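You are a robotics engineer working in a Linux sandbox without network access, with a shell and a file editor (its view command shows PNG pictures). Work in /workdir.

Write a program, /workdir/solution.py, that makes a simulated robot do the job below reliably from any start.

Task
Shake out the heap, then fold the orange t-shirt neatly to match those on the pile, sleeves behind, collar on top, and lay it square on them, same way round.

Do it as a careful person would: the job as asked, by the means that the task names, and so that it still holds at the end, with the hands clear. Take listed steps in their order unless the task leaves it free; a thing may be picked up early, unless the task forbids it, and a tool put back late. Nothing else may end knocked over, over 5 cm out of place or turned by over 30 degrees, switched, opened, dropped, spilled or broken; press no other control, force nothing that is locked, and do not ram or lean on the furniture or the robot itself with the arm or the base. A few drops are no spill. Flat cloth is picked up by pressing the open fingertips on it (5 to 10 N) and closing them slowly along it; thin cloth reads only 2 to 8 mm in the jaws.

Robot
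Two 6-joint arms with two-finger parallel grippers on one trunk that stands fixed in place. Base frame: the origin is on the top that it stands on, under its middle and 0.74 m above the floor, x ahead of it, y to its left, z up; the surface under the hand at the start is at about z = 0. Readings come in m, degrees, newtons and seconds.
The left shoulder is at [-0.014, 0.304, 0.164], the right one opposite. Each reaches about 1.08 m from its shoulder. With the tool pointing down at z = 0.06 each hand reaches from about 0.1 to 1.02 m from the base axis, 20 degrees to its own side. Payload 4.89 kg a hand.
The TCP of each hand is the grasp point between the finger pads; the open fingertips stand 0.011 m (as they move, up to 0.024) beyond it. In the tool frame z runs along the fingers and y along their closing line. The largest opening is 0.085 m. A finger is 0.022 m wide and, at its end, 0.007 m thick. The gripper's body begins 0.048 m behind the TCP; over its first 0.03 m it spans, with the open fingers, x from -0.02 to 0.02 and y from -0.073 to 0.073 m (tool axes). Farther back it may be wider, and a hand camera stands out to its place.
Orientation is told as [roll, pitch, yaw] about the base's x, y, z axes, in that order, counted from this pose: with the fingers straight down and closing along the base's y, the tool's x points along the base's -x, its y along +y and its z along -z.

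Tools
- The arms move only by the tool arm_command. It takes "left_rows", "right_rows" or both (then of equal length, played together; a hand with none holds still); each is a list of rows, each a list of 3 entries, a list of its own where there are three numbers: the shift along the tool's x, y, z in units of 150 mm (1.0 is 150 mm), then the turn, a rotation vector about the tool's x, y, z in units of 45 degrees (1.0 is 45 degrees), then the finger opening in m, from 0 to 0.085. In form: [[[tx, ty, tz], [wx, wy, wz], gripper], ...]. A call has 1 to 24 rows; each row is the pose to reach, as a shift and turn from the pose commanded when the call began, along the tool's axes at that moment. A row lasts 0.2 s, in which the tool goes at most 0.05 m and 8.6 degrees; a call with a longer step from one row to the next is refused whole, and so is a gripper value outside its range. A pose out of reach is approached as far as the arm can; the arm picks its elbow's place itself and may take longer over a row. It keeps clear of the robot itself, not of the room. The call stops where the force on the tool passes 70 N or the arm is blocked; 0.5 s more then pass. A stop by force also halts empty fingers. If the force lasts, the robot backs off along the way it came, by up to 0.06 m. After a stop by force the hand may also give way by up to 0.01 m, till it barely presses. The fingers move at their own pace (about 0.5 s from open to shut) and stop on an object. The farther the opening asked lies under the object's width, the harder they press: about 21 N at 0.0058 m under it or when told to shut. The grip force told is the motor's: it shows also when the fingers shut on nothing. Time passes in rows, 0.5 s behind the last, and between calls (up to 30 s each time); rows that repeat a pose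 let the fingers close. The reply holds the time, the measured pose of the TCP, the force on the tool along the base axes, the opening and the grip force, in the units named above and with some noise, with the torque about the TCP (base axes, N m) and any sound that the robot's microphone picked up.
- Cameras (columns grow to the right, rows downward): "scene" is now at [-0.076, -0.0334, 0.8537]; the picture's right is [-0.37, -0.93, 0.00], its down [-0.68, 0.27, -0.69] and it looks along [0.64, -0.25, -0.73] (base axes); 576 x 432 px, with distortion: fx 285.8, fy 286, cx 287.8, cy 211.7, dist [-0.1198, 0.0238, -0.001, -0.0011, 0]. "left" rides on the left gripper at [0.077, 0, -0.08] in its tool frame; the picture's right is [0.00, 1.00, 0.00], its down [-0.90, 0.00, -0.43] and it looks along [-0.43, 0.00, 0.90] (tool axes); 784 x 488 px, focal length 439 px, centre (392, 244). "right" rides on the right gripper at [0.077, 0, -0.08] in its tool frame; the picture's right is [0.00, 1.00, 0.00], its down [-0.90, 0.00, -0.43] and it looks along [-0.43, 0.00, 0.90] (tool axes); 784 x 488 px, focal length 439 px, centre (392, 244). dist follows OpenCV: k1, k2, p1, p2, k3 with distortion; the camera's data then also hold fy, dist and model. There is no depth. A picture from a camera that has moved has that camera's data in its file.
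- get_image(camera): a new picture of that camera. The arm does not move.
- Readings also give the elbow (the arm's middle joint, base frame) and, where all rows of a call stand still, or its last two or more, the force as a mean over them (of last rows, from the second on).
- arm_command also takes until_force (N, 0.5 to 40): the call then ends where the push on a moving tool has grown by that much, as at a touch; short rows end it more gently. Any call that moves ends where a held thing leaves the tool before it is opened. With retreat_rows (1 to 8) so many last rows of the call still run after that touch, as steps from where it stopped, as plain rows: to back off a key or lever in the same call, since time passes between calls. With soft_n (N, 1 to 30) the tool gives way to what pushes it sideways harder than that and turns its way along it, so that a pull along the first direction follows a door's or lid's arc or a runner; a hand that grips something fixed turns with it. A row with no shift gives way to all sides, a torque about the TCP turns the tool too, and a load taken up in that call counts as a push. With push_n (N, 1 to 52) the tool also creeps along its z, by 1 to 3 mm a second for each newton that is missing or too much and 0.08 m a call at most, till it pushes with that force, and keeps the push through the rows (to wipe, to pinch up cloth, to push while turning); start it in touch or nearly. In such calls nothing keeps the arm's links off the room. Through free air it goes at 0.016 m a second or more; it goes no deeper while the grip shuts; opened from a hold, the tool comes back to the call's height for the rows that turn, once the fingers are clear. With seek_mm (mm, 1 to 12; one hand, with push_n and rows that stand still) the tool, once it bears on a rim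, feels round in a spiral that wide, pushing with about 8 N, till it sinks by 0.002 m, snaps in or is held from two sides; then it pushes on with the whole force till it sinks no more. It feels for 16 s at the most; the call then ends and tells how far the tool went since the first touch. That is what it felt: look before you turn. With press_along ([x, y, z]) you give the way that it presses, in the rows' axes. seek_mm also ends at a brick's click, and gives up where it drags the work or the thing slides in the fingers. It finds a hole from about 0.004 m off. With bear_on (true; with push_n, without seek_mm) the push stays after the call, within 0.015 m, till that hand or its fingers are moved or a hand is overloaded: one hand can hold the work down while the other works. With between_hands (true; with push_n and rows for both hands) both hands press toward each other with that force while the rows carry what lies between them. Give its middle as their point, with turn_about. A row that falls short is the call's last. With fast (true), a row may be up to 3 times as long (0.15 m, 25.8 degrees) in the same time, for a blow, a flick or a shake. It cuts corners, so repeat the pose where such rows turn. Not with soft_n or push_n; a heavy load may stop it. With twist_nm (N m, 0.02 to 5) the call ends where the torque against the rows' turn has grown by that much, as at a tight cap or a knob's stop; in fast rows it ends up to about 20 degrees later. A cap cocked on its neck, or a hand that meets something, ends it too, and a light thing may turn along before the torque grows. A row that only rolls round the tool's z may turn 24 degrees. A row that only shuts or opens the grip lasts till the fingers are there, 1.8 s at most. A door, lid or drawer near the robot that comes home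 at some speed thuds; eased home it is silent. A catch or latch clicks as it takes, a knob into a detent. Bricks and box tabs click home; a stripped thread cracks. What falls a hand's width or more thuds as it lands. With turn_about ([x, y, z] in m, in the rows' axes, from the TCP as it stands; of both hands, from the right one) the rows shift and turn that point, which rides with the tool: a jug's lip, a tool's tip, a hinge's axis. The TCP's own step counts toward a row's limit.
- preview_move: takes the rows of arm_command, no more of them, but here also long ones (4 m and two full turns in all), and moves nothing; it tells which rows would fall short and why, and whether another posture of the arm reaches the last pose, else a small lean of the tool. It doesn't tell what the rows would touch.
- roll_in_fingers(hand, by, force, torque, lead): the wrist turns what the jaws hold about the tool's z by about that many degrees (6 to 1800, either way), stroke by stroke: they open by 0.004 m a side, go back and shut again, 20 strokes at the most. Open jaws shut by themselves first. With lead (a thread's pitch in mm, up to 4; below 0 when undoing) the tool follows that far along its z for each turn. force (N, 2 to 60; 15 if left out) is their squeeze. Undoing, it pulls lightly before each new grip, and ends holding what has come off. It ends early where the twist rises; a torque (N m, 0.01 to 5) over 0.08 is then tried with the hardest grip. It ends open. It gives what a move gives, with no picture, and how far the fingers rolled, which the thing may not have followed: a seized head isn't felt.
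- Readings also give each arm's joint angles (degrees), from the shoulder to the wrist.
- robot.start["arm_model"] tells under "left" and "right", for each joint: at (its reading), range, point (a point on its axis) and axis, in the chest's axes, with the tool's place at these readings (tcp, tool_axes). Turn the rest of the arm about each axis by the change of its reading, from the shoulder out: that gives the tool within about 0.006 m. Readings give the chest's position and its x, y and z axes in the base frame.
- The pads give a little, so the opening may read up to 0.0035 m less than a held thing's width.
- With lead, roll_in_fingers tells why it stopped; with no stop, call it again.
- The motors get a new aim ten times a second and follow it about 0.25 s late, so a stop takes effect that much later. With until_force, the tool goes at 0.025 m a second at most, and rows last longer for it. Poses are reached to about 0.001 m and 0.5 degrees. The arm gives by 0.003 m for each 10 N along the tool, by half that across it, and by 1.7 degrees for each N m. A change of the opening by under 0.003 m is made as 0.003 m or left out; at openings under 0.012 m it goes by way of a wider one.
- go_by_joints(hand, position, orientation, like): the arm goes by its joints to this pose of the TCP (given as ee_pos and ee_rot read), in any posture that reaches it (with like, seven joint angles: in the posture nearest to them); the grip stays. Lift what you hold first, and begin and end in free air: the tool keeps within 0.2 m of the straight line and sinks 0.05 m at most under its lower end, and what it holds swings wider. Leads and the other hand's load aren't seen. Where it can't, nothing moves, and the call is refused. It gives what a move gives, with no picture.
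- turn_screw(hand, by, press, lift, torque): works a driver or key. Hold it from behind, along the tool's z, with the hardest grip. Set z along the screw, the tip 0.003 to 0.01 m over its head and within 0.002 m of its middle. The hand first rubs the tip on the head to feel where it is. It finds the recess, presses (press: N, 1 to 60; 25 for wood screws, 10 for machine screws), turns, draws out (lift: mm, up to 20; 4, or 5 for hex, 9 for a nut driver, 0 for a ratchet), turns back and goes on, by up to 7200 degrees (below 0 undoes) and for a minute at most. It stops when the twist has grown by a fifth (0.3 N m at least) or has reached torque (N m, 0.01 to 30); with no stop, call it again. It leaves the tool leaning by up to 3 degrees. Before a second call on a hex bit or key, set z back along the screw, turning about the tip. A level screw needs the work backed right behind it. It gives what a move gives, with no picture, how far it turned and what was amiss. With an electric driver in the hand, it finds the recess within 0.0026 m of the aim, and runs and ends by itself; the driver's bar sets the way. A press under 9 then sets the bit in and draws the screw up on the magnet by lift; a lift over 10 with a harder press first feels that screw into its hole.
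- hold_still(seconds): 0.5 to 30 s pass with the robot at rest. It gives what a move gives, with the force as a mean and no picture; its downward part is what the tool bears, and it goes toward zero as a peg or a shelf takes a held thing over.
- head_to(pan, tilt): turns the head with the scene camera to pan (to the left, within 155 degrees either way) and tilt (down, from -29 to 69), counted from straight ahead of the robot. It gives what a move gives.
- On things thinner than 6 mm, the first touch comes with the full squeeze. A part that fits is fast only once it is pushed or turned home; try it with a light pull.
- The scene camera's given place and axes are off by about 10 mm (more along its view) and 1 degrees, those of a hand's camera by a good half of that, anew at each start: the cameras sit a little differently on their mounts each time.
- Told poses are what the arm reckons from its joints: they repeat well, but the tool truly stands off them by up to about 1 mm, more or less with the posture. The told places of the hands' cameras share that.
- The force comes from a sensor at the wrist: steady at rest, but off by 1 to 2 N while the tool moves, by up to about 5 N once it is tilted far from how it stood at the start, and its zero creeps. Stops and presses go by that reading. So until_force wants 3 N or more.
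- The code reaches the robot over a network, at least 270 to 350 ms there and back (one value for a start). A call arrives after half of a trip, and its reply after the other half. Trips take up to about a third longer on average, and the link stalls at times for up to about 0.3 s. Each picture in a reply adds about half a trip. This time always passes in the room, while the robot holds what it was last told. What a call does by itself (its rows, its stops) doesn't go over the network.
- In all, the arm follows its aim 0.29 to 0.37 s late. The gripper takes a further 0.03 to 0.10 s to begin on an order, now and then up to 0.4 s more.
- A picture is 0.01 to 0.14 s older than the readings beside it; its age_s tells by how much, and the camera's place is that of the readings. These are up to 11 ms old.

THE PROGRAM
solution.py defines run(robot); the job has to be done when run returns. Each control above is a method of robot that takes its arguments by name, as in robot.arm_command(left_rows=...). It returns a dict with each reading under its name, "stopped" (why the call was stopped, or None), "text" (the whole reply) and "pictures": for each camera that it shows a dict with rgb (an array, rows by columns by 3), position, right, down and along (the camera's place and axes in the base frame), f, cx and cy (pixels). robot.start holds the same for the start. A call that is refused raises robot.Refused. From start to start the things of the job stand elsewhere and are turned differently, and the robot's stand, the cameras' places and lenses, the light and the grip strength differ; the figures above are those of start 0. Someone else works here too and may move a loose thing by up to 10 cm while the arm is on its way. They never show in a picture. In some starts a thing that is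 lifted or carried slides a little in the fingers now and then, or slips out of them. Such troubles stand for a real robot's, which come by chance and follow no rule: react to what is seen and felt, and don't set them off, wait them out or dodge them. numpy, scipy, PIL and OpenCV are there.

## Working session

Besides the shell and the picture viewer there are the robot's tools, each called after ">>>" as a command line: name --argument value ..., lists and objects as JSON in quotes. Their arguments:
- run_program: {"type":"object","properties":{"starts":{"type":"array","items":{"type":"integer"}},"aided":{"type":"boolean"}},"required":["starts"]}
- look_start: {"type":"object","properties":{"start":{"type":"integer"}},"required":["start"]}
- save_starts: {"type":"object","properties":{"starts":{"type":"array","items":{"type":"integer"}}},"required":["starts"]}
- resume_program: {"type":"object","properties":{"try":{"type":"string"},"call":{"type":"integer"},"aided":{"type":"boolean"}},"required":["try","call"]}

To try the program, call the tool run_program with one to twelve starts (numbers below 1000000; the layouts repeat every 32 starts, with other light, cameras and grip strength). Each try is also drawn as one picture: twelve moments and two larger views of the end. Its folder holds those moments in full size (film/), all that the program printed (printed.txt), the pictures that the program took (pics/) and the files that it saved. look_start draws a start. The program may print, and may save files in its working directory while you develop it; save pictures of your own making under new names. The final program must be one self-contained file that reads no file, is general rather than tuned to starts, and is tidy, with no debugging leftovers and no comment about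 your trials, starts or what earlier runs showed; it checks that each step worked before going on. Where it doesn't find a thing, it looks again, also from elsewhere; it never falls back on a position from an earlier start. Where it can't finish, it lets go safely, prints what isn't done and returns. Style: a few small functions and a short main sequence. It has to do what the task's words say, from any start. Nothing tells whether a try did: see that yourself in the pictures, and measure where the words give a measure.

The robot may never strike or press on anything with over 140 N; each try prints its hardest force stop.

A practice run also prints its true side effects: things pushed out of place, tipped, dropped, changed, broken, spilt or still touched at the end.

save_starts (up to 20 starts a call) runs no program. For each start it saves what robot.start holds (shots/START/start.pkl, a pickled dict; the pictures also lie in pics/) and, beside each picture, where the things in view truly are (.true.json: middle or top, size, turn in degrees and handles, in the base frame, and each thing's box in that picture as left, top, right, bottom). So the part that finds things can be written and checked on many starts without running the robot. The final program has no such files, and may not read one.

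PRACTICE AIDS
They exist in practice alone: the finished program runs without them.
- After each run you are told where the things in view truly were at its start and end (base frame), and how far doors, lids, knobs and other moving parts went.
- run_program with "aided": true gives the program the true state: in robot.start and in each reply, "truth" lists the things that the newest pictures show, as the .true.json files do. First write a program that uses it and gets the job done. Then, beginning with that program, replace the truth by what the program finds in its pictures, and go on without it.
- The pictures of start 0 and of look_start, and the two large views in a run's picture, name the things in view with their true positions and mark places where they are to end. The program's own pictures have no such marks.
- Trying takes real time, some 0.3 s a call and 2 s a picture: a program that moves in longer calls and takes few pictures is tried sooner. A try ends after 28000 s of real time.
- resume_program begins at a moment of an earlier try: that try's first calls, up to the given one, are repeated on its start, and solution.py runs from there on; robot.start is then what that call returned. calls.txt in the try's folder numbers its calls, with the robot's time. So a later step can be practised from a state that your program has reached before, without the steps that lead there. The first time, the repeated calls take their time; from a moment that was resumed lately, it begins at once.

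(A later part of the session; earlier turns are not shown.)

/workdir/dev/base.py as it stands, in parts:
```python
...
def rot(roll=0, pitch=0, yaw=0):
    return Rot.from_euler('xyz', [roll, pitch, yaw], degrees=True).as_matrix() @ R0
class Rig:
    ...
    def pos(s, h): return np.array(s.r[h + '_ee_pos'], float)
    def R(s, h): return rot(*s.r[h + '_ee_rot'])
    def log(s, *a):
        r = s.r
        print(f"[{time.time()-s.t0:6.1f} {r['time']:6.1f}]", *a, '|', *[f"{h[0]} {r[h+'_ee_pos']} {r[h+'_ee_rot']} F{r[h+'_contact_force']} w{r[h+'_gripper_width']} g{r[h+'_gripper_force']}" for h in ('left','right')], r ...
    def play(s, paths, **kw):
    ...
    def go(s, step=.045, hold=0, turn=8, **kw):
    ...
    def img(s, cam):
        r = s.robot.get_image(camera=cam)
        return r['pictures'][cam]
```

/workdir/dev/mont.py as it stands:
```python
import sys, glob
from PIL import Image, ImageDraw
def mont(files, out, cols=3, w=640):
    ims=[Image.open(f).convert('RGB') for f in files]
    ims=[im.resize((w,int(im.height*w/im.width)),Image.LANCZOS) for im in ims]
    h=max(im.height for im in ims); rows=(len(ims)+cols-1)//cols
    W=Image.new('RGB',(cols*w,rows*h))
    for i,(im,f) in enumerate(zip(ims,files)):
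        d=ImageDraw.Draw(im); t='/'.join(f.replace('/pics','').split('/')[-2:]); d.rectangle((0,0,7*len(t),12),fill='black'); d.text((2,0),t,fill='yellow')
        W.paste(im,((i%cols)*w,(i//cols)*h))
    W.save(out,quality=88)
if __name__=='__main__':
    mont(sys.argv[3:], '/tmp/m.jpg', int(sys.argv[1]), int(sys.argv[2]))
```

View /tmp/m.jpg

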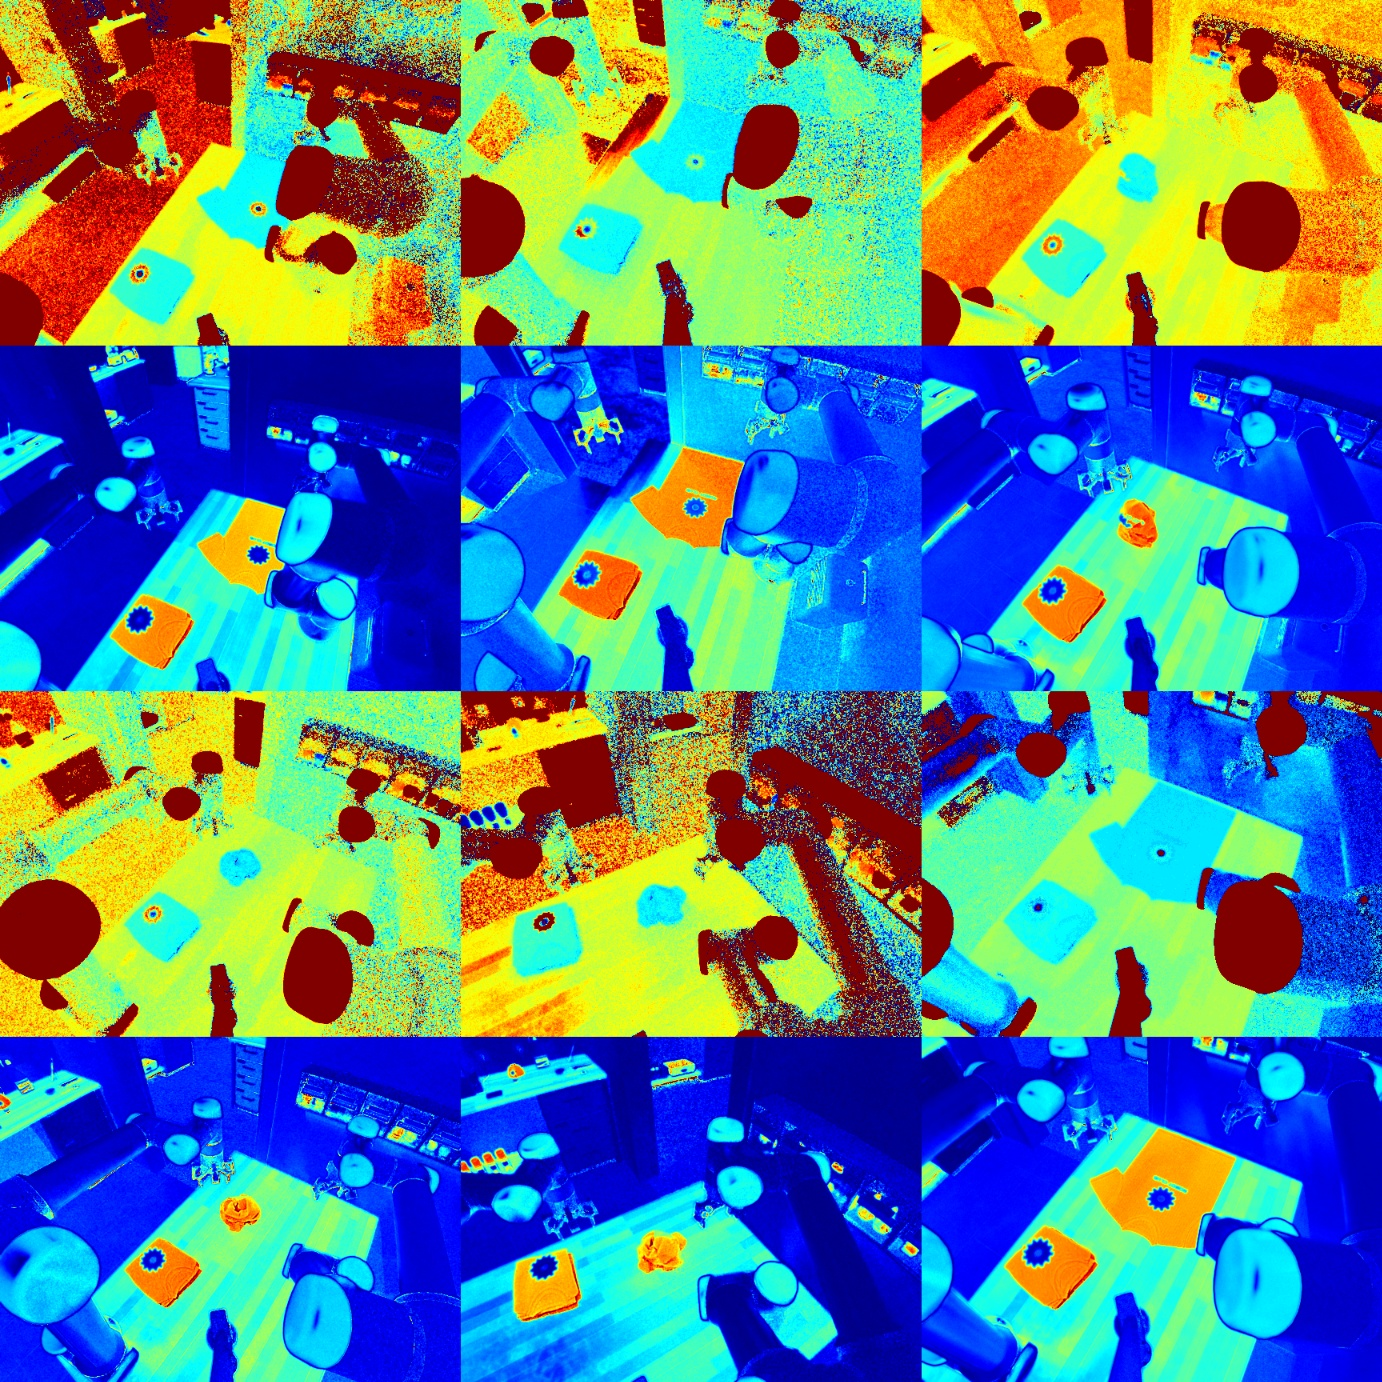

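```bash
cd /workdir; cat >> dev/base.py <<'EOF'
def yaw_for(closing, prefer):
    y = np.degrees(np.arctan2(closing[1], closing[0])) - 90
    return prefer + (y - prefer + 90) % 180 - 90
def tip(w): return np.interp(w, [0, .02, .04, .06, .085], [.0245, .024, .0222, .0185, .011])
def startno():
    import os; return int(os.getcwd().split('start')[-1].split('_')[0])
def truth(g, cam='scene'):
    r = g.robot.get_image(camera=cam)
    return r['truth']
def frame(t):
    c = np.array(t['own_corners'])[:, :2]; hem = (c[0] + c[1]) / 2; up = np.array(t['neck'])[:2] - hem; up /= np.linalg.norm(up)
    return hem, up, np.array([up[1], -up[0]])
def P3(p, z): return np.array([p[0], p[1], z])
EOF
cat > dev/e2.py <<'EOF'
def run(robot):
    g = Rig(robot); n = startno(); print('wall clock', time.time())
    t = robot.start['truth'][0]
    if t['lies_open'] < .5:
        c = np.array(t['centre'])
        g.go(left=([.4,.15,.35],), right=(P3(c,.2), rot(0,0,0), .07)); g.log('above'); g.img('right')
        g.go(right=(P3(c,{6:.05,12:.035,19:.07}[n]),)); g.log('down'); g.img('right')
        g.go(right=(None,None,0), hold=1); g.log('shut'); g.img('right')
        g.go(right=([.42,-.17,.62],), hold=4); g.log('up'); print(truth(g)[0]); g.img('left')
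        g.robot.hold_still(seconds=1); print(truth(g)[0]); g.log('end')
        return
    hem, up, rt = frame(t)
    v = {4:0,7:1,8:2,10:3,15:4}[n]
    w = [.04,.04,.05,.04,.03][v]; inset = [.012,.02,.005,.02,.015][v]
    L = hem + up*(.459-inset) + rt*.15; Rr = hem + up*(.459-inset) - rt*.15
    cl = rt if v == 0 else up
    Ql, Qr = rot(0,0,yaw_for(cl, -10)), rot(0,0,yaw_for(cl, -100))
    g.go(left=(P3(L,.15),Ql,w), right=(P3(Rr,.15),Qr,w)); g.log('above'); print(g.r['text'])
    z = tip(w) + (.001 if v == 3 else .004)
    g.go(left=(P3(L,z),Ql,w), right=(P3(Rr,z),Qr,w), step=.04); g.log('down')
    ws = {0:[w,.02,0],1:[w,.02,0],2:[w,.025,0],3:[0],4:[w,0]}[v]
    if v == 3: g.go(left=(P3(L,z+.002),Ql,0), right=(P3(Rr,z+.002),Qr,0), hold=2)
    else: g.play({h:[(g.pos(h),g.R(h),x) for x in ws] for h in ('left','right')}, push_n=7)
    g.log('pinch'); g.img('left'); g.img('right')
    def at(c, z, half=.148): return dict(left=(P3(c+rt*half,z),Ql), right=(P3(c-rt*half,z),Qr))
    c = hem + up*.5
    g.go(**at(c,.52), hold=2); g.log('up'); print(truth(g)[0])
    paths = {'left':[], 'right':[]}
    for s in np.linspace(0,1,16)[1:]:
        q = at(hem+up*(.5-.33*s), .52-.49*s)
        for h in paths: paths[h].append((*q[h],0))
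    g.play(paths); g.log('laid')
    g.go(left=(None,None,.04), right=(None,None,.04)); g.log('open')
    g.go(**at(hem+up*.25,.3)); g.log('away'); print(truth(g)[0]); g.img('left'); g.img('right'); print('wall clock', time.time())
EOF
cat dev/base.py dev/e2.py > solution.py
```

```text
(no output)
```

>>> run_program --starts '[4,7,8,10,15,6,12,19]' --aided true

```text
start 4: the program ran to its end; ended at 32 s after 13 calls; force stops 0; side effects: none; picture: runs/005_start4/film.png
truly, at the start (base frame, m): orange t-shirt middle [0.477, -0.295, 0.002], its own corners (two of the hem, then the upper outer ends) [[0.533, -0.608, 0.002], [0.789, -0.349, 0.003], [0.58, -0.011, 0.003], [0.193, -0.401, 0.003]], the middle of its top edge [0.318, -0.138, 0.002], 100% lying open
truly, at the end (base frame, m): orange t-shirt middle [0.478, -0.328, 0.01], its own corners (two of the hem, then the upper outer ends) [[0.274, -0.33, 0.002], [0.435, -0.114, 0.002], [0.616, -0.19, 0.016], [0.352, -0.456, 0.002]], the middle of its top edge [0.504, -0.337, 0.021], 57% lying open

left_elbow: [0.1719, 0.323, 0.5631]
right_ee_pos: [0.238, -0.2705, 0.1503]
right_ee_rot: [0.2, -0.2, -44.6]
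right_contact_force: [0.1, 0.0, 0.1]
right_ft_torque: [0.02, 0.01, 0.01]
right_gripper_width: 0.04
right_gripper_force: 0.1
right_joint angles: [4.8, -44.0, 0.0, 145.5, 101.8, 90.0, 49.5]
right_elbow: [-0.2351, -0.4381, 0.47]
left joints allow a turn about the tool's z of: [160.0, -180.0]
right joints allow a turn about the tool's z of: [120.0, -220.0]
chest position: [0.0001, -0.0, 0.1642]
chest axes: [[1.0, 0.0, 0.0], [0.0, 1.0, 0.0], [0.0, 0.0, 1.0]]
head pan, tilt: [-24.6, 55.1]
[   9.2    4.0] down | l [0.4493, -0.0575, 0.0265] [0.0, 0.0, -44.8] F[0.1, -0.7, 0.8] w0.04 g0.1 r [0.2374, -0.2696, 0.045] [0.0, 0.1, -45.1] F[0.3, -0.2, 0.2] w0.04 g0.3 None
[ 186.9   15.7] pinch | l [0.4493, -0.058, 0.0262] [-0.3, -0.2, -44.9] F[0.3, -1.4, 2.0] w0.0036 g11.2 r [0.2717, -0.267, 0.0275] [2.7, -2.0, -45.1] F[0.0, 0.5, 2.0] w0.0029 g27.8 stopped in row 3 (right hand): the arm was blocked; the commanded pose is now the measured one
[ 262.7   21.2] up | l [0.4087, -0.0222, 0.5199] [-0.1, 0.3, -44.8] F[-2.6, -3.4, -0.5] w0.0032 g27.9 r [0.203, -0.2306, 0.5189] [-0.1, 0.1, -44.8] F[3.0, 3.0, -0.4] w0.0029 g28.3 None
{'name': 'orange t-shirt', 'centre': [0.316, -0.153, 0.338], 'corners': [[0.48, -0.018, 0.363], [0.457, 0.006, 0.378], [0.172, -0.239, 0.45], [0.238, -0.303, 0.099]], 'top_z': 0.511, 'own_corners': [[0.238, -0.303, 0.099], [0.424, -0.092, 0.084], [0.41, -0.011, 0.383], [0.188, -0.239, 0.365]], 'lies_open': 0.18, 'neck': [0.279, -0.099, 0.492]}
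[ 309.9   25.7] laid | l [0.6466, -0.2546, 0.0327] [-0.2, -0.1, -44.9] F[-3.6, -3.0, 1.7] w0.0032 g28.0 r [0.4355, -0.4627, 0.0322] [0.1, 0.2, -44.8] F[2.4, 4.6, 5.8] w0.0029 g28.1 None
[ 338.4   28.1] open | l [0.646, -0.2556, 0.0341] [-0.5, -0.2, -45.2] F[0.5, -1.0, 0.4] w0.04 g0.0 r [0.4356, -0.461, 0.0335] [0.3, 0.3, -44.8] F[0.3, 1.0, 0.8] w0.0404 g0.1 None
[ 353.1   30.6] away | l [0.5877, -0.1974, 0.2968] [0.7, 0.1, -44.4] F[1.1, -0.7, 0.5] w0.04 g0.1 r [0.3795, -0.4087, 0.2959] [-0.3, -0.2, -44.8] F[0.0, 0.3, 0.0] w0.0408 g0.0 None
{'name': 'orange t-shirt', 'centre': [0.478, -0.328, 0.01], 'corners': [[0.676, -0.202, 0.004], [0.437, -0.095, 0.02], [0.257, -0.3, 0.005], [0.414, -0.513, 0.027]], 'top_z': 0.039, 'own_corners': [[0.274, -0.33, 0.002], [0.435, -0.114, 0.002], [0.616, -0.19, 0.016], [0.352, -0.456, 0.002]], 'lies_open': 0.57, 'neck': [0.504, -0.337, 0.021]}
wall clock 1798324934.6866486

start 7: the program ran to its end; ended at 29 s after 13 calls; force stops 0; side effects: none; picture: runs/005_start7/film.png
truly, at the start (base frame, m): orange t-shirt middle [0.463, -0.3, 0.002], its own corners (two of the hem, then the upper outer ends) [[0.52, -0.613, 0.002], [0.776, -0.353, 0.003], [0.566, -0.016, 0.003], [0.18, -0.407, 0.003]], the middle of its top edge [0.304, -0.143, 0.002], 100% lying open; folded orange t-shirt middle [0.265, 0.192, 0.031], turned 134.0 degrees; folded orange t-shirt middle [0.261, 0.185, 0.01], turned 131.0 degrees
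truly, at the end (base frame, m): orange t-shirt middle [0.492, -0.154, 0.017], its own corners (two of the hem, then the upper outer ends) [[0.444, -0.087, 0.002], [0.454, -0.011, 0.016], [0.617, -0.199, 0.001], [0.438, -0.025, 0.033]], the middle of its top edge [0.568, -0.16, 0.032], 30% lying open
ow: [0.1729, 0.3178, 0.5611]
right_ee_pos: [0.2305, -0.2817, 0.1496]
right_ee_rot: [0.1, -0.2, -134.6]
right_contact_force: [-0.2, -0.2, 0.4]
right_ft_torque: [0.04, -0.03, 0.01]
right_gripper_width: 0.0399
right_gripper_force: 0.1
right_joint angles: [1.8, -47.3, 0.0, 146.2, 98.8, 90.3, 136.5]
right_elbow: [-0.2518, -0.4229, 0.453]
left joints allow a turn about the tool's z of: [260.0, -90.0]
right joints allow a turn about the tool's z of: [30.0, -310.0]
chest position: [-0.0002, -0.0002, 0.1637]
chest axes: [[1.0, 0.0, 0.0], [0.0, 1.0, 0.0], [0.0, 0.0, 1.0]]
head pan, tilt: [-21.8, 56.9]
[  12.6    6.1] down | l [0.442, -0.0677, 0.0264] [-0.2, -0.1, 45.2] F[1.1, -0.9, 1.3] w0.0399 g0.0 r [0.2303, -0.2801, 0.059] [0.1, 0.2, -134.6] F[0.3, -0.3, 0.2] w0.0399 g0.2 None
[ 159.1   13.8] pinch | l [0.442, -0.0687, 0.0267] [-0.6, 0.0, 45.2] F[1.5, -1.2, 2.7] w0.0045 g10.6 r [0.2659, -0.2778, 0.04] [2.1, 2.4, -134.6] F[-0.4, -0.4, 0.3] w0.0 g29.0 stopped in row 3 (right hand): the arm was blocked; the commanded pose is now the measured one
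[ 240.3   18.8] up | l [0.3962, -0.0258, 0.5192] [-0.1, 0.0, 45.3] F[0.0, -0.9, -0.9] w0.0039 g10.2 r [0.1885, -0.237, 0.5189] [0.0, -0.3, -134.7] F[0.1, -0.2, -0.2] w0.0 g28.8 None
{'name': 'orange t-shirt', 'centre': [0.386, -0.04, 0.247], 'corners': [[0.489, -0.023, 0.414], [0.379, 0.057, 0.333], [0.301, -0.077, 0.145], [0.435, -0.128, 0.016]], 'top_z': 0.506, 'own_corners': [[0.444, -0.088, 0.002], [0.428, 0.032, 0.076], [0.488, -0.021, 0.426], [0.376, -0.011, 0.101]], 'lies_open': 0.11, 'neck': [0.38, 0.027, 0.386]}
[ 294.6   23.4] laid | l [0.6309, -0.2573, 0.0309] [0.1, 0.1, 45.2] F[-0.5, 0.4, 4.6] w0.0045 g10.9 r [0.4241, -0.4666, 0.031] [-0.3, 0.2, -134.7] F[0.0, -0.1, 0.3] w0.0 g28.8 None
[ 311.1   24.9] open | l [0.6311, -0.2578, 0.0301] [0.0, 0.1, 45.2] F[0.7, -1.2, 2.3] w0.0405 g0.1 r [0.4239, -0.4663, 0.0296] [-0.2, 0.2, -134.7] F[0.0, -0.1, 0.0] w0.0399 g0.1 None
[ 332.4   27.4] away | l [0.574, -0.2022, 0.3002] [0.1, -0.2, 45.7] F[0.3, -0.6, 1.2] w0.0405 g0.0 r [0.3654, -0.4119, 0.3009] [0.2, -0.3, -134.7] F[-0.1, 0.2, -0.3] w0.0399 g0.1 None
{'name': 'orange t-shirt', 'centre': [0.492, -0.154, 0.017], 'corners': [[0.668, -0.215, 0.007], [0.456, 0.0, 0.031], [0.33, -0.068, 0.007], [0.561, -0.284, 0.015]], 'top_z': 0.056, 'own_corners': [[0.444, -0.087, 0.002], [0.454, -0.011, 0.016], [0.617, -0.199, 0.001], [0.438, -0.025, 0.033]], 'lies_open': 0.3, 'neck': [0.568, -0.16, 0.032]}
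wall clock 1798324914.860329

start 8: the program ran to its end; ended at 25 s after 13 calls; force stops 0; side effects: none; picture: runs/005_start8/film.png
truly, at the start (base frame, m): orange t-shirt middle [0.466, -0.299, 0.002], its own corners (two of the hem, then the upper outer ends) [[0.514, -0.613, 0.002], [0.777, -0.361, 0.003], [0.576, -0.018, 0.003], [0.18, -0.398, 0.003]], the middle of its top edge [0.31, -0.138, 0.002], 100% lying open; folded orange t-shirt middle [0.24, 0.186, 0.031], turned 139.0 degrees; folded orange t-shirt middle [0.237, 0.173, 0.01], turned 136.0 degrees
truly, at the end (base frame, m): orange t-shirt middle [0.496, -0.149, 0.02], its own corners (two of the hem, then the upper outer ends) [[0.452, -0.111, 0.002], [0.485, -0.001, 0.001], [0.636, -0.175, 0.001], [0.389, -0.071, 0.044]], the middle of its top edge [0.497, -0.235, 0.033], 28% lying open
width: 0.0505
left_gripper_force: 0.1
left_joint angles: [38.7, 19.5, 0.0, 96.6, 116.0, 90.0, 82.5]
left_elbow: [0.1659, 0.3261, 0.5649]
right_ee_pos: [0.2228, -0.263, 0.1499]
right_ee_rot: [0.0, 0.2, -136.0]
right_contact_force: [-0.3, 0.1, 0.4]
right_ft_torque: [-0.01, -0.08, 0.0]
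right_gripper_width: 0.05
right_gripper_force: 0.0
right_joint angles: [7.4, -45.9, 0.0, 145.9, 100.3, 89.9, 143.4]
right_elbow: [-0.2431, -0.452, 0.4599]
left joints allow a turn about the tool's z of: [250.0, -90.0]
right joints allow a turn about the tool's z of: [30.0, -310.0]
chest position: [0.0001, 0.0, 0.1638]
chest axes: [[1.0, 0.0, 0.0], [0.0, 1.0, 0.0], [0.0, 0.0, 1.0]]
head pan, tilt: [-22.0, 56.0]
[  12.9    6.3] down | l [0.4397, -0.0562, 0.0243] [0.2, 0.0, 43.8] F[0.1, -0.2, 0.3] w0.0505 g0.0 r [0.2229, -0.2644, 0.0544] [0.0, -0.2, -136.3] F[-0.6, 0.3, 0.4] w0.05 g0.0 None
[  56.8    9.0] pinch | l [0.4401, -0.057, 0.0261] [-0.4, -0.1, 43.8] F[0.6, -0.8, 6.9] w0.0035 g22.2 r [0.2246, -0.2637, 0.0479] [0.2, 0.1, -136.3] F[-0.7, 0.2, 0.3] w0.0 g17.0 None
[ 142.6   13.9] up | l [0.4072, -0.0243, 0.517] [0.4, 0.3, 43.8] F[0.1, 0.0, -0.6] w0.0032 g21.3 r [0.1929, -0.2298, 0.5179] [-0.2, -0.1, -136.3] F[-0.2, 0.0, 0.3] w0.0 g17.1 None
{'name': 'orange t-shirt', 'centre': [0.398, -0.037, 0.242], 'corners': [[0.457, 0.009, 0.076], [0.34, 0.047, 0.332], [0.338, -0.086, 0.107], [0.451, -0.112, 0.003]], 'top_z': 0.504, 'own_corners': [[0.451, -0.112, 0.003], [0.457, 0.009, 0.076], [0.461, -0.039, 0.393], [0.353, -0.029, 0.102]], 'lies_open': 0.1, 'neck': [0.354, 0.018, 0.383]}
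[ 211.0   18.7] laid | l [0.637, -0.2604, 0.0302] [-0.1, 0.0, 44.2] F[-0.3, 0.4, 0.8] w0.0032 g21.6 r [0.4202, -0.4669, 0.0295] [-0.1, -0.1, -135.9] F[-0.6, 0.0, 0.2] w0.0 g16.3 None
[ 226.5   20.3] open | l [0.637, -0.2603, 0.0304] [-0.1, 0.0, 44.2] F[-0.1, 0.0, 0.1] w0.0405 g0.1 r [0.42, -0.4666, 0.0294] [0.0, -0.1, -135.9] F[-0.7, 0.1, 0.3] w0.04 g0.2 None
[ 245.8   22.8] away | l [0.578, -0.2049, 0.3] [0.0, -0.4, 43.7] F[0.4, -0.3, -0.5] w0.0405 g0.0 r [0.3666, -0.409, 0.3006] [0.1, -0.1, -135.9] F[-0.2, 0.2, -0.1] w0.04 g0.1 None
{'name': 'orange t-shirt', 'centre': [0.496, -0.149, 0.02], 'corners': [[0.65, -0.244, 0.013], [0.48, 0.022, 0.002], [0.355, -0.096, 0.023], [0.552, -0.29, 0.02]], 'top_z': 0.084, 'own_corners': [[0.452, -0.111, 0.002], [0.485, -0.001, 0.001], [0.636, -0.175, 0.001], [0.389, -0.071, 0.044]], 'lies_open': 0.28, 'neck': [0.497, -0.235, 0.033]}
wall clock 1798324828.449107

start 10: the program ran to its end; ended at 22 s after 13 calls; force stops 0; side effects: none; picture: runs/005_start10/film.png
truly, at the start (base frame, m): orange t-shirt middle [0.453, -0.311, 0.002], its own corners (two of the hem, then the upper outer ends) [[0.508, -0.623, 0.002], [0.765, -0.365, 0.003], [0.556, -0.027, 0.003], [0.169, -0.416, 0.003]], the middle of its top edge [0.294, -0.153, 0.002], 100% lying open; folded orange t-shirt middle [0.282, 0.173, 0.031], turned 129.0 degrees
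truly, at the end (base frame, m): orange t-shirt middle [0.453, -0.311, 0.002], its own corners (two of the hem, then the upper outer ends) [[0.508, -0.623, 0.002], [0.765, -0.365, 0.003], [0.556, -0.027, 0.002], [0.169, -0.416, 0.002]], the middle of its top edge [0.294, -0.153, 0.002], 100% lying open
2393, -0.3263, 0.1673]
right_ee_rot: [-0.1, -0.2, -117.7]
right_contact_force: [0.0, -0.6, -1.1]
right_ft_torque: [0.1, -0.01, 0.02]
right_gripper_width: 0.04
right_gripper_force: 0.1
right_joint angles: [-13.6, -52.8, 0.0, 144.4, 91.4, 90.2, 104.0]
right_elbow: [-0.2679, -0.3329, 0.421]
right hand out of reach, approached as far as the arm can: row 15 (row 15: the arm would meet the robot's body; short by 0.004 m and 1.0 degrees)
left joints allow a turn about the tool's z of: [250.0, -90.0]
right joints allow a turn about the tool's z of: [70.0, -280.0]
chest position: [-0.0002, -0.0001, 0.164]
chest axes: [[1.0, 0.0, 0.0], [0.0, 1.0, 0.0], [0.0, 0.0, 1.0]]
head pan, tilt: [-25.7, 56.2]
[   6.4    5.2] down | l [0.4381, -0.0794, 0.0927] [0.1, 0.1, 42.5] F[1.2, 0.1, 0.6] w0.04 g0.0 r [0.2309, -0.3117, 0.1091] [0.2, -0.2, -124.6] F[0.4, -0.1, -0.6] w0.04 g0.0 None
[   9.4    7.0] pinch | l [0.435, -0.0791, 0.0589] [-0.1, 0.0, 43.6] F[0.1, 0.4, 0.8] w0.0 g15.6 r [0.2308, -0.3115, 0.1082] [0.2, -0.1, -124.5] F[0.0, 0.0, -0.5] w0.0 g17.3 None
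[  17.8   11.5] up | l [0.3862, -0.0357, 0.5195] [0.1, 0.3, 45.2] F[-0.2, -0.5, -0.3] w0.0 g16.2 r [0.1782, -0.248, 0.5196] [-0.2, 0.0, -134.8] F[0.7, 0.1, -0.6] w0.0 g16.9 None
{'name': 'orange t-shirt', 'centre': [0.453, -0.311, 0.002], 'corners': [[0.765, -0.365, 0.003], [0.556, -0.027, 0.003], [0.169, -0.416, 0.003], [0.508, -0.623, 0.002]], 'top_z': 0.008, 'own_corners': [[0.508, -0.623, 0.002], [0.765, -0.365, 0.003], [0.556, -0.027, 0.003], [0.169, -0.416, 0.003]], 'lies_open': 1.0, 'neck': [0.294, -0.153, 0.002]}
[  28.2   16.0] laid | l [0.623, -0.2684, 0.0312] [-0.1, -0.3, 45.2] F[0.4, -0.2, 0.7] w0.0 g15.8 r [0.411, -0.4785, 0.03] [-0.4, 0.0, -135.2] F[-0.5, 0.1, -0.5] w0.0 g16.6 None
[  37.2   17.6] open | l [0.6228, -0.2681, 0.0309] [-0.2, -0.3, 45.2] F[-1.0, 0.3, 0.3] w0.04 g0.0 r [0.4111, -0.4783, 0.0301] [-0.2, 0.1, -135.2] F[0.0, 0.3, -0.3] w0.04 g0.0 None
[  43.4   19.9] away | l [0.5642, -0.2128, 0.3004] [0.0, -0.1, 45.2] F[0.1, 0.1, -1.0] w0.04 g0.0 r [0.3544, -0.4226, 0.2998] [0.2, 0.2, -134.8] F[0.1, 0.2, -0.8] w0.04 g0.0 None
{'name': 'orange t-shirt', 'centre': [0.453, -0.311, 0.002], 'corners': [[0.765, -0.365, 0.003], [0.556, -0.027, 0.002], [0.169, -0.416, 0.002], [0.508, -0.623, 0.002]], 'top_z': 0.007, 'own_corners': [[0.508, -0.623, 0.002], [0.765, -0.365, 0.003], [0.556, -0.027, 0.002], [0.169, -0.416, 0.002]], 'lies_open': 1.0, 'neck': [0.294, -0.153, 0.002]}
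wall clock 1798324667.4868042

start 15: the program ran to its end; ended at 21 s after 13 calls; force stops 0; side effects: none; picture: runs/005_start15/film.png
truly, at the start (base frame, m): orange t-shirt middle [0.458, -0.307, 0.002], its own corners (two of the hem, then the upper outer ends) [[0.515, -0.619, 0.002], [0.771, -0.36, 0.003], [0.561, -0.022, 0.003], [0.175, -0.413, 0.003]], the middle of its top edge [0.299, -0.149, 0.002], 100% lying open; folded orange t-shirt middle [0.264, 0.185, 0.031], turned 141.0 degrees; folded orange t-shirt middle [0.261, 0.17, 0.01], turned 138.0 degrees
truly, at the end (base frame, m): orange t-shirt middle [0.458, -0.307, 0.002], its own corners (two of the hem, then the upper outer ends) [[0.515, -0.619, 0.002], [0.771, -0.36, 0.003], [0.561, -0.022, 0.003], [0.175, -0.413, 0.002]], the middle of its top edge [0.299, -0.149, 0.002], 100% lying open
idth: 0.03
left_gripper_force: 0.1
left_joint angles: [40.2, 20.6, 0.0, 95.1, 115.4, 89.9, 85.2]
left_elbow: [0.1701, 0.3179, 0.562]
right_ee_pos: [0.2212, -0.2837, 0.1496]
right_ee_rot: [0.1, 0.3, -134.6]
right_contact_force: [-0.2, -0.4, 0.0]
right_ft_torque: [0.08, -0.04, 0.01]
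right_gripper_width: 0.03
right_gripper_force: 0.0
right_joint angles: [0.6, -50.5, 0.0, 146.8, 96.5, 89.9, 135.3]
right_elbow: [-0.268, -0.417, 0.4342]
left joints allow a turn about the tool's z of: [260.0, -90.0]
right joints allow a turn about the tool's z of: [40.0, -310.0]
chest position: [-0.0, 0.0002, 0.1641]
chest axes: [[1.0, 0.0, 0.0], [0.0, 1.0, 0.0], [0.0, 0.0, 1.0]]
head pan, tilt: [-19.3, 57.1]
[   7.2    5.8] down | l [0.4337, -0.0704, 0.058] [-0.3, -0.1, 45.4] F[0.1, 0.6, 0.3] w0.03 g0.1 r [0.2221, -0.2839, 0.0636] [0.1, -0.3, -135.0] F[0.2, 0.6, 0.9] w0.03 g0.2 None
[  10.5    7.3] pinch | l [0.4337, -0.0703, 0.0549] [-0.3, -0.1, 45.4] F[0.0, -0.2, 0.3] w0.0 g21.3 r [0.2217, -0.2842, 0.0602] [0.1, -0.3, -135.0] F[0.4, -0.2, 0.0] w0.0 g21.6 None
[  20.0   11.7] up | l [0.3921, -0.0338, 0.5197] [0.2, 0.0, 45.4] F[-0.1, 0.6, -0.7] w0.0 g21.0 r [0.1839, -0.244, 0.5206] [-0.2, 0.0, -134.5] F[0.4, -0.2, -0.2] w0.0 g22.2 None
{'name': 'orange t-shirt', 'centre': [0.458, -0.307, 0.002], 'corners': [[0.771, -0.36, 0.003], [0.561, -0.022, 0.003], [0.175, -0.413, 0.003], [0.515, -0.619, 0.002]], 'top_z': 0.008, 'own_corners': [[0.515, -0.619, 0.002], [0.771, -0.36, 0.003], [0.561, -0.022, 0.003], [0.175, -0.413, 0.003]], 'lies_open': 1.0, 'neck': [0.299, -0.149, 0.002]}
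[  34.2   16.2] laid | l [0.6266, -0.265, 0.0307] [0.3, 0.0, 45.4] F[0.1, 0.6, -0.3] w0.0 g21.6 r [0.4183, -0.4749, 0.0302] [-0.4, 0.0, -134.5] F[0.3, 0.0, 0.4] w0.0 g21.7 None
[  41.8   17.5] open | l [0.6266, -0.265, 0.0305] [0.2, 0.0, 45.4] F[0.2, 0.6, -0.3] w0.0401 g0.2 r [0.4182, -0.4746, 0.0299] [-0.2, 0.0, -134.5] F[0.3, 0.0, -0.2] w0.0401 g0.1 None
[  48.4   19.9] away | l [0.5681, -0.2072, 0.3001] [-0.2, 0.0, 44.9] F[0.5, 0.0, -0.7] w0.0401 g0.0 r [0.3604, -0.4185, 0.2993] [0.5, 0.1, -135.1] F[0.5, -0.3, -0.1] w0.0401 g0.1 None
{'name': 'orange t-shirt', 'centre': [0.458, -0.307, 0.002], 'corners': [[0.771, -0.36, 0.003], [0.561, -0.022, 0.003], [0.175, -0.413, 0.002], [0.515, -0.619, 0.002]], 'top_z': 0.007, 'own_corners': [[0.515, -0.619, 0.002], [0.771, -0.36, 0.003], [0.561, -0.022, 0.003], [0.175, -0.413, 0.002]], 'lies_open': 1.0, 'neck': [0.299, -0.149, 0.002]}
wall clock 1798324630.5550292

start 6: the program ran to its end; ended at 17 s after 11 calls; force stops 0; side effects: club tee is still touched; picture: runs/005_start6/film.png
truly, at the start (base frame, m): orange t-shirt middle [0.456, -0.112, 0.035], its own corners (two of the hem, then the upper outer ends) [[0.394, -0.164, 0.002], [0.438, -0.099, 0.002], [0.536, -0.168, 0.001], [0.361, -0.102, 0.004]], the middle of its top edge [0.55, -0.094, 0.001], 17% lying open; folded orange t-shirt middle [0.213, 0.223, 0.031], turned 131.0 degrees; folded orange t-shirt middle [0.206, 0.217, 0.01], turned 128.0 degrees
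truly, at the end (base frame, m): orange t-shirt middle [0.426, -0.17, 0.52], its own corners (two of the hem, then the upper outer ends) [[0.41, -0.198, 0.422], [0.399, -0.148, 0.512], [0.507, -0.186, 0.458], [0.349, -0.201, 0.336]], the middle of its top edge [0.515, -0.146, 0.458], 12% lying open; folded orange t-shirt middle [0.213, 0.223, 0.031], turned 131.0 degrees; folded orange t-shirt middle [0.206, 0.217, 0.01], turned 128.0 degrees
wall clock 1798324627.4772136
[   3.0    2.5] above | l [0.3995, 0.1501, 0.3498] [-0.1, 0.0, 0.1] F[-0.2, 0.1, 0.0] w0.0853 g0.1 r [0.4548, -0.112, 0.1995] [-0.2, 0.1, 0.0] F[0.0, 0.3, 0.0] w0.07 g0.1 None
[  18.7    4.8] down | l [0.3996, 0.1499, 0.3498] [0.0, 0.0, 0.0] F[-0.1, 0.1, 0.2] w0.0853 g0.0 r [0.4574, -0.1114, 0.0514] [0.0, 0.0, 0.0] F[-0.3, 0.5, 1.6] w0.0704 g0.5 None
[ 126.2    8.8] shut | l [0.3995, 0.1499, 0.3498] [0.0, 0.0, 0.0] F[0.0, 0.2, -0.2] w0.0853 g0.0 r [0.4571, -0.1116, 0.0516] [0.2, -0.3, 0.0] F[-0.1, -0.7, 4.1] w0.0132 g30.7 None
[ 213.7   13.7] up | l [0.3996, 0.1499, 0.3498] [0.0, 0.0, 0.1] F[-0.1, 0.0, 0.1] w0.0853 g0.0 r [0.423, -0.1681, 0.6188] [0.1, 0.1, 0.1] F[0.0, -0.1, -1.5] w0.0125 g29.1 None
{'name': 'orange t-shirt', 'centre': [0.426, -0.17, 0.52], 'corners': [[0.493, -0.121, 0.415], [0.356, -0.127, 0.397], [0.374, -0.25, 0.412], [0.529, -0.182, 0.562]], 'top_z': 0.641, 'own_corners': [[0.41, -0.198, 0.422], [0.4, -0.148, 0.512], [0.507, -0.185, 0.458], [0.351, -0.2, 0.336]], 'lies_open': 0.11, 'neck': [0.515, -0.146, 0.458]}
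{'name': 'orange t-shirt', 'centre': [0.426, -0.17, 0.52], 'corners': [[0.493, -0.123, 0.415], [0.355, -0.129, 0.397], [0.373, -0.251, 0.412], [0.529, -0.182, 0.562]], 'top_z': 0.641, 'own_corners': [[0.411, -0.198, 0.422], [0.399, -0.148, 0.512], [0.507, -0.186, 0.458], [0.349, -0.201, 0.336]], 'lies_open': 0.12, 'neck': [0.515, -0.146, 0.458]}
[ 255.2   13.7] end | l [0.3996, 0.1499, 0.3498] [0.0, 0.0, 0.1] F[-0.1, 0.0, 0.1] w0.0853 g0.0 r [0.423, -0.1681, 0.6188] [0.1, 0.1, 0.1] F[0.0, -0.1, -1.5] w0.0125 g29.1 None

start 12: the program ran to its end; ended at 18 s after 11 calls; force stops 0; side effects: club tee is still touched; picture: runs/005_start12/film.png
truly, at the start (base frame, m): orange t-shirt middle [0.478, -0.162, 0.038], its own corners (two of the hem, then the upper outer ends) [[0.423, -0.125, 0.002], [0.476, -0.135, 0.002], [0.558, -0.234, 0.001], [0.417, -0.204, 0.001]], the middle of its top edge [0.5, -0.197, 0.052], 16% lying open; folded orange t-shirt middle [0.247, 0.208, 0.031], turned 141.0 degrees; folded orange t-shirt middle [0.245, 0.193, 0.01], turned 139.0 degrees
truly, at the end (base frame, m): orange t-shirt middle [0.424, -0.168, 0.569], its own corners (two of the hem, then the upper outer ends) [[0.354, -0.157, 0.411], [0.428, -0.165, 0.439], [0.503, -0.2, 0.515], [0.376, -0.17, 0.534]], the middle of its top edge [0.446, -0.186, 0.584], 10% lying open; folded orange t-shirt middle [0.247, 0.208, 0.031], turned 141.0 degrees; folded orange t-shirt middle [0.245, 0.193, 0.01], turned 139.0 degrees
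wall clock 1798324579.5563173
[   3.4    3.2] above | l [0.3999, 0.1493, 0.3501] [0.0, 0.0, 0.0] F[0.0, 0.4, 0.2] w0.0853 g0.0 r [0.4788, -0.1623, 0.1997] [0.0, 0.0, 0.0] F[-0.4, -0.2, 0.0] w0.0699 g0.0 None
[  28.7    5.4] down | l [0.3999, 0.1493, 0.3501] [0.0, 0.0, 0.0] F[0.0, 0.3, 0.3] w0.0853 g0.1 r [0.4779, -0.1617, 0.0373] [0.1, 0.1, 0.0] F[-0.7, -0.1, 3.9] w0.0703 g1.7 None
[ 136.5    9.0] shut | l [0.3999, 0.1494, 0.3501] [0.0, 0.0, 0.0] F[0.0, 0.2, 0.0] w0.0853 g0.0 r [0.478, -0.1622, 0.0395] [-0.1, -0.4, -0.1] F[-0.5, -1.2, 10.4] w0.0147 g38.7 None
[ 266.6   14.8] up | l [0.3999, 0.1493, 0.3501] [0.0, 0.0, 0.0] F[0.1, 0.2, 0.1] w0.0853 g0.1 r [0.423, -0.1711, 0.6171] [-0.1, -0.1, -0.1] F[-0.6, 0.8, -1.3] w0.0145 g35.8 None
{'name': 'orange t-shirt', 'centre': [0.424, -0.168, 0.569], 'corners': [[0.527, -0.155, 0.548], [0.339, -0.149, 0.467], [0.36, -0.222, 0.598], [0.527, -0.181, 0.478]], 'top_z': 0.661, 'own_corners': [[0.353, -0.157, 0.411], [0.428, -0.165, 0.439], [0.503, -0.2, 0.515], [0.376, -0.17, 0.534]], 'lies_open': 0.1, 'neck': [0.446, -0.186, 0.584]}
{'name': 'orange t-shirt', 'centre': [0.424, -0.168, 0.569], 'corners': [[0.527, -0.155, 0.548], [0.339, -0.149, 0.467], [0.36, -0.222, 0.598], [0.527, -0.18, 0.478]], 'top_z': 0.661, 'own_corners': [[0.354, -0.157, 0.411], [0.428, -0.165, 0.439], [0.503, -0.2, 0.515], [0.376, -0.17, 0.534]], 'lies_open': 0.1, 'neck': [0.446, -0.186, 0.584]}
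[ 314.3   14.8] end | l [0.3999, 0.1493, 0.3501] [0.0, 0.0, 0.0] F[0.1, 0.2, 0.1] w0.0853 g0.1 r [0.423, -0.1711, 0.6171] [-0.1, -0.1, -0.1] F[-0.6, 0.8, -1.3] w0.0145 g35.8 None

start 19: the program ran to its end; ended at 18 s after 11 calls; force stops 0; side effects: club tee is still touched; picture: runs/005_start19/film.png
truly, at the start (base frame, m): orange t-shirt middle [0.456, -0.135, 0.035], its own corners (two of the hem, then the upper outer ends) [[0.518, -0.083, 0.002], [0.474, -0.148, 0.002], [0.376, -0.079, 0.001], [0.551, -0.145, 0.004]], the middle of its top edge [0.362, -0.153, 0.001], 17% lying open
truly, at the end (base frame, m): orange t-shirt middle [0.425, -0.169, 0.5], its own corners (two of the hem, then the upper outer ends) [[0.426, -0.116, 0.411], [0.459, -0.18, 0.494], [0.35, -0.177, 0.407], [0.482, -0.135, 0.33]], the middle of its top edge [0.387, -0.212, 0.396], 12% lying open; folded orange t-shirt middle [0.228, 0.21, 0.031], turned 146.0 degrees; folded orange t-shirt middle [0.229, 0.194, 0.01], turned 144.0 degrees
wall clock 1798324580.8307908
[   4.2    3.4] above | l [0.3998, 0.1494, 0.3494] [-0.1, -0.1, 0.1] F[-0.2, -0.3, 0.1] w0.0852 g0.1 r [0.4566, -0.136, 0.2008] [0.0, -0.1, 0.0] F[0.0, -0.3, 0.3] w0.0701 g0.1 None
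[  38.1    6.4] down | l [0.3998, 0.1494, 0.3494] [-0.1, -0.1, 0.1] F[0.0, 0.0, 0.3] w0.0852 g0.1 r [0.4551, -0.1338, 0.0688] [0.0, -0.1, 0.0] F[-0.4, -0.3, 1.6] w0.0703 g0.0 None
[ 109.2    9.7] shut | l [0.3998, 0.1494, 0.3494] [-0.1, -0.1, 0.1] F[-0.1, -0.2, 0.2] w0.0852 g0.1 r [0.455, -0.1341, 0.0698] [-0.1, -0.1, 0.0] F[-0.3, 0.0, 1.3] w0.0079 g20.1 None
[ 192.5   14.5] up | l [0.3998, 0.1494, 0.3494] [-0.1, -0.1, 0.1] F[0.0, -0.3, 0.0] w0.0852 g0.1 r [0.4209, -0.1711, 0.6189] [-0.1, -0.1, 0.0] F[-0.6, -0.1, -0.5] w0.0079 g19.9 None
{'name': 'orange t-shirt', 'centre': [0.425, -0.169, 0.5], 'corners': [[0.454, -0.091, 0.406], [0.338, -0.135, 0.5], [0.364, -0.219, 0.408], [0.51, -0.237, 0.371]], 'top_z': 0.638, 'own_corners': [[0.426, -0.116, 0.411], [0.459, -0.18, 0.494], [0.35, -0.177, 0.407], [0.483, -0.135, 0.33]], 'lies_open': 0.12, 'neck': [0.386, -0.212, 0.396]}
{'name': 'orange t-shirt', 'centre': [0.425, -0.169, 0.5], 'corners': [[0.454, -0.091, 0.407], [0.338, -0.135, 0.5], [0.364, -0.219, 0.408], [0.511, -0.236, 0.371]], 'top_z': 0.638, 'own_corners': [[0.426, -0.117, 0.411], [0.459, -0.18, 0.494], [0.35, -0.177, 0.407], [0.482, -0.135, 0.33]], 'lies_open': 0.12, 'neck': [0.387, -0.212, 0.396]}
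[ 236.8   14.5] end | l [0.3998, 0.1494, 0.3494] [-0.1, -0.1, 0.1] F[0.0, -0.3, 0.0] w0.0852 g0.1 r [0.4209, -0.1711, 0.6189] [-0.1, -0.1, 0.0] F[-0.6, -0.1, -0.5] w0.0079 g19.9 None
```

```bash
cd /workdir; for n in 4 7 8 10 15 6 12 19; do echo $n $(grep 'wall clock' runs/005_start$n/printed.txt); done; ls runs/005_start4/pics runs/005_start6/pics;  python3 dev/mont.py 3 640 runs/005_start4/pics/0{04,05,06,07,08,09,1*}*png runs/005_start{6,12,19}/pics/*_scene.png 2>&1 | tail -1
```

```text
4 wall clock 1798324577.6759462 wall clock 1798324934.6866486
7 wall clock 1798324577.8692544 wall clock 1798324914.860329
8 wall clock 1798324577.8454905 wall clock 1798324828.449107
10 wall clock 1798324619.0659492 wall clock 1798324667.4868042
15 wall clock 1798324577.3052053 wall clock 1798324630.5550292
6 wall clock 1798324627.4772136
12 wall clock 1798324579.5563173
19 wall clock 1798324580.8307908
runs/005_start4/pics:
000_left.json
000_left.png
000_right.json
000_right.png
000_scene.json
000_scene.png
005_left.json
005_left.png
006_right.json
006_right.png
009_scene.json
009_scene.png
014_scene.json
014_scene.png
015_left.json
015_left.png
016_right.json
016_right.png

runs/005_start6/pics:
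000_left.json
000_left.png
000_right.json
000_right.png
000_scene.json
000_scene.png
002_right.json
002_right.png
004_right.json
004_right.png
007_right.json
007_right.png
010_scene.json
010_scene.png
011_left.json
011_left.png
013_scene.json
013_scene.png
FileNotFoundError: [Errno 2] No such file or directory: 'runs/005_start4/pics/004*png'
```

```bash
cd /workdir; python3 dev/mont.py 3 640 runs/005_start4/pics/0{05,06,09,14,15,16}*png runs/005_start{7,8}/pics/005*png runs/005_start6/pics/004_right.png runs/005_start{6,12,19}/pics/013_scene.png
```

```text
Traceback (most recent call last):
  File "/workdir/dev/mont.py", line 13, in <module>
    mont(sys.argv[3:], '/tmp/m.jpg', int(sys.argv[1]), int(sys.argv[2]))
    ~~~~^^^^^^^^^^^^^^^^^^^^^^^^^^^^^^^^^^^^^^^^^^^^^^^^^^^^^^^^^^^^^^^^
  File "/workdir/dev/mont.py", line 4, in mont
    ims=[Image.open(f).convert('RGB') for f in files]
         ~~~~~~~~~~^^^
FileNotFoundError: [Errno 2] No such file or directory: 'runs/005_start7/pics/005*png'
```

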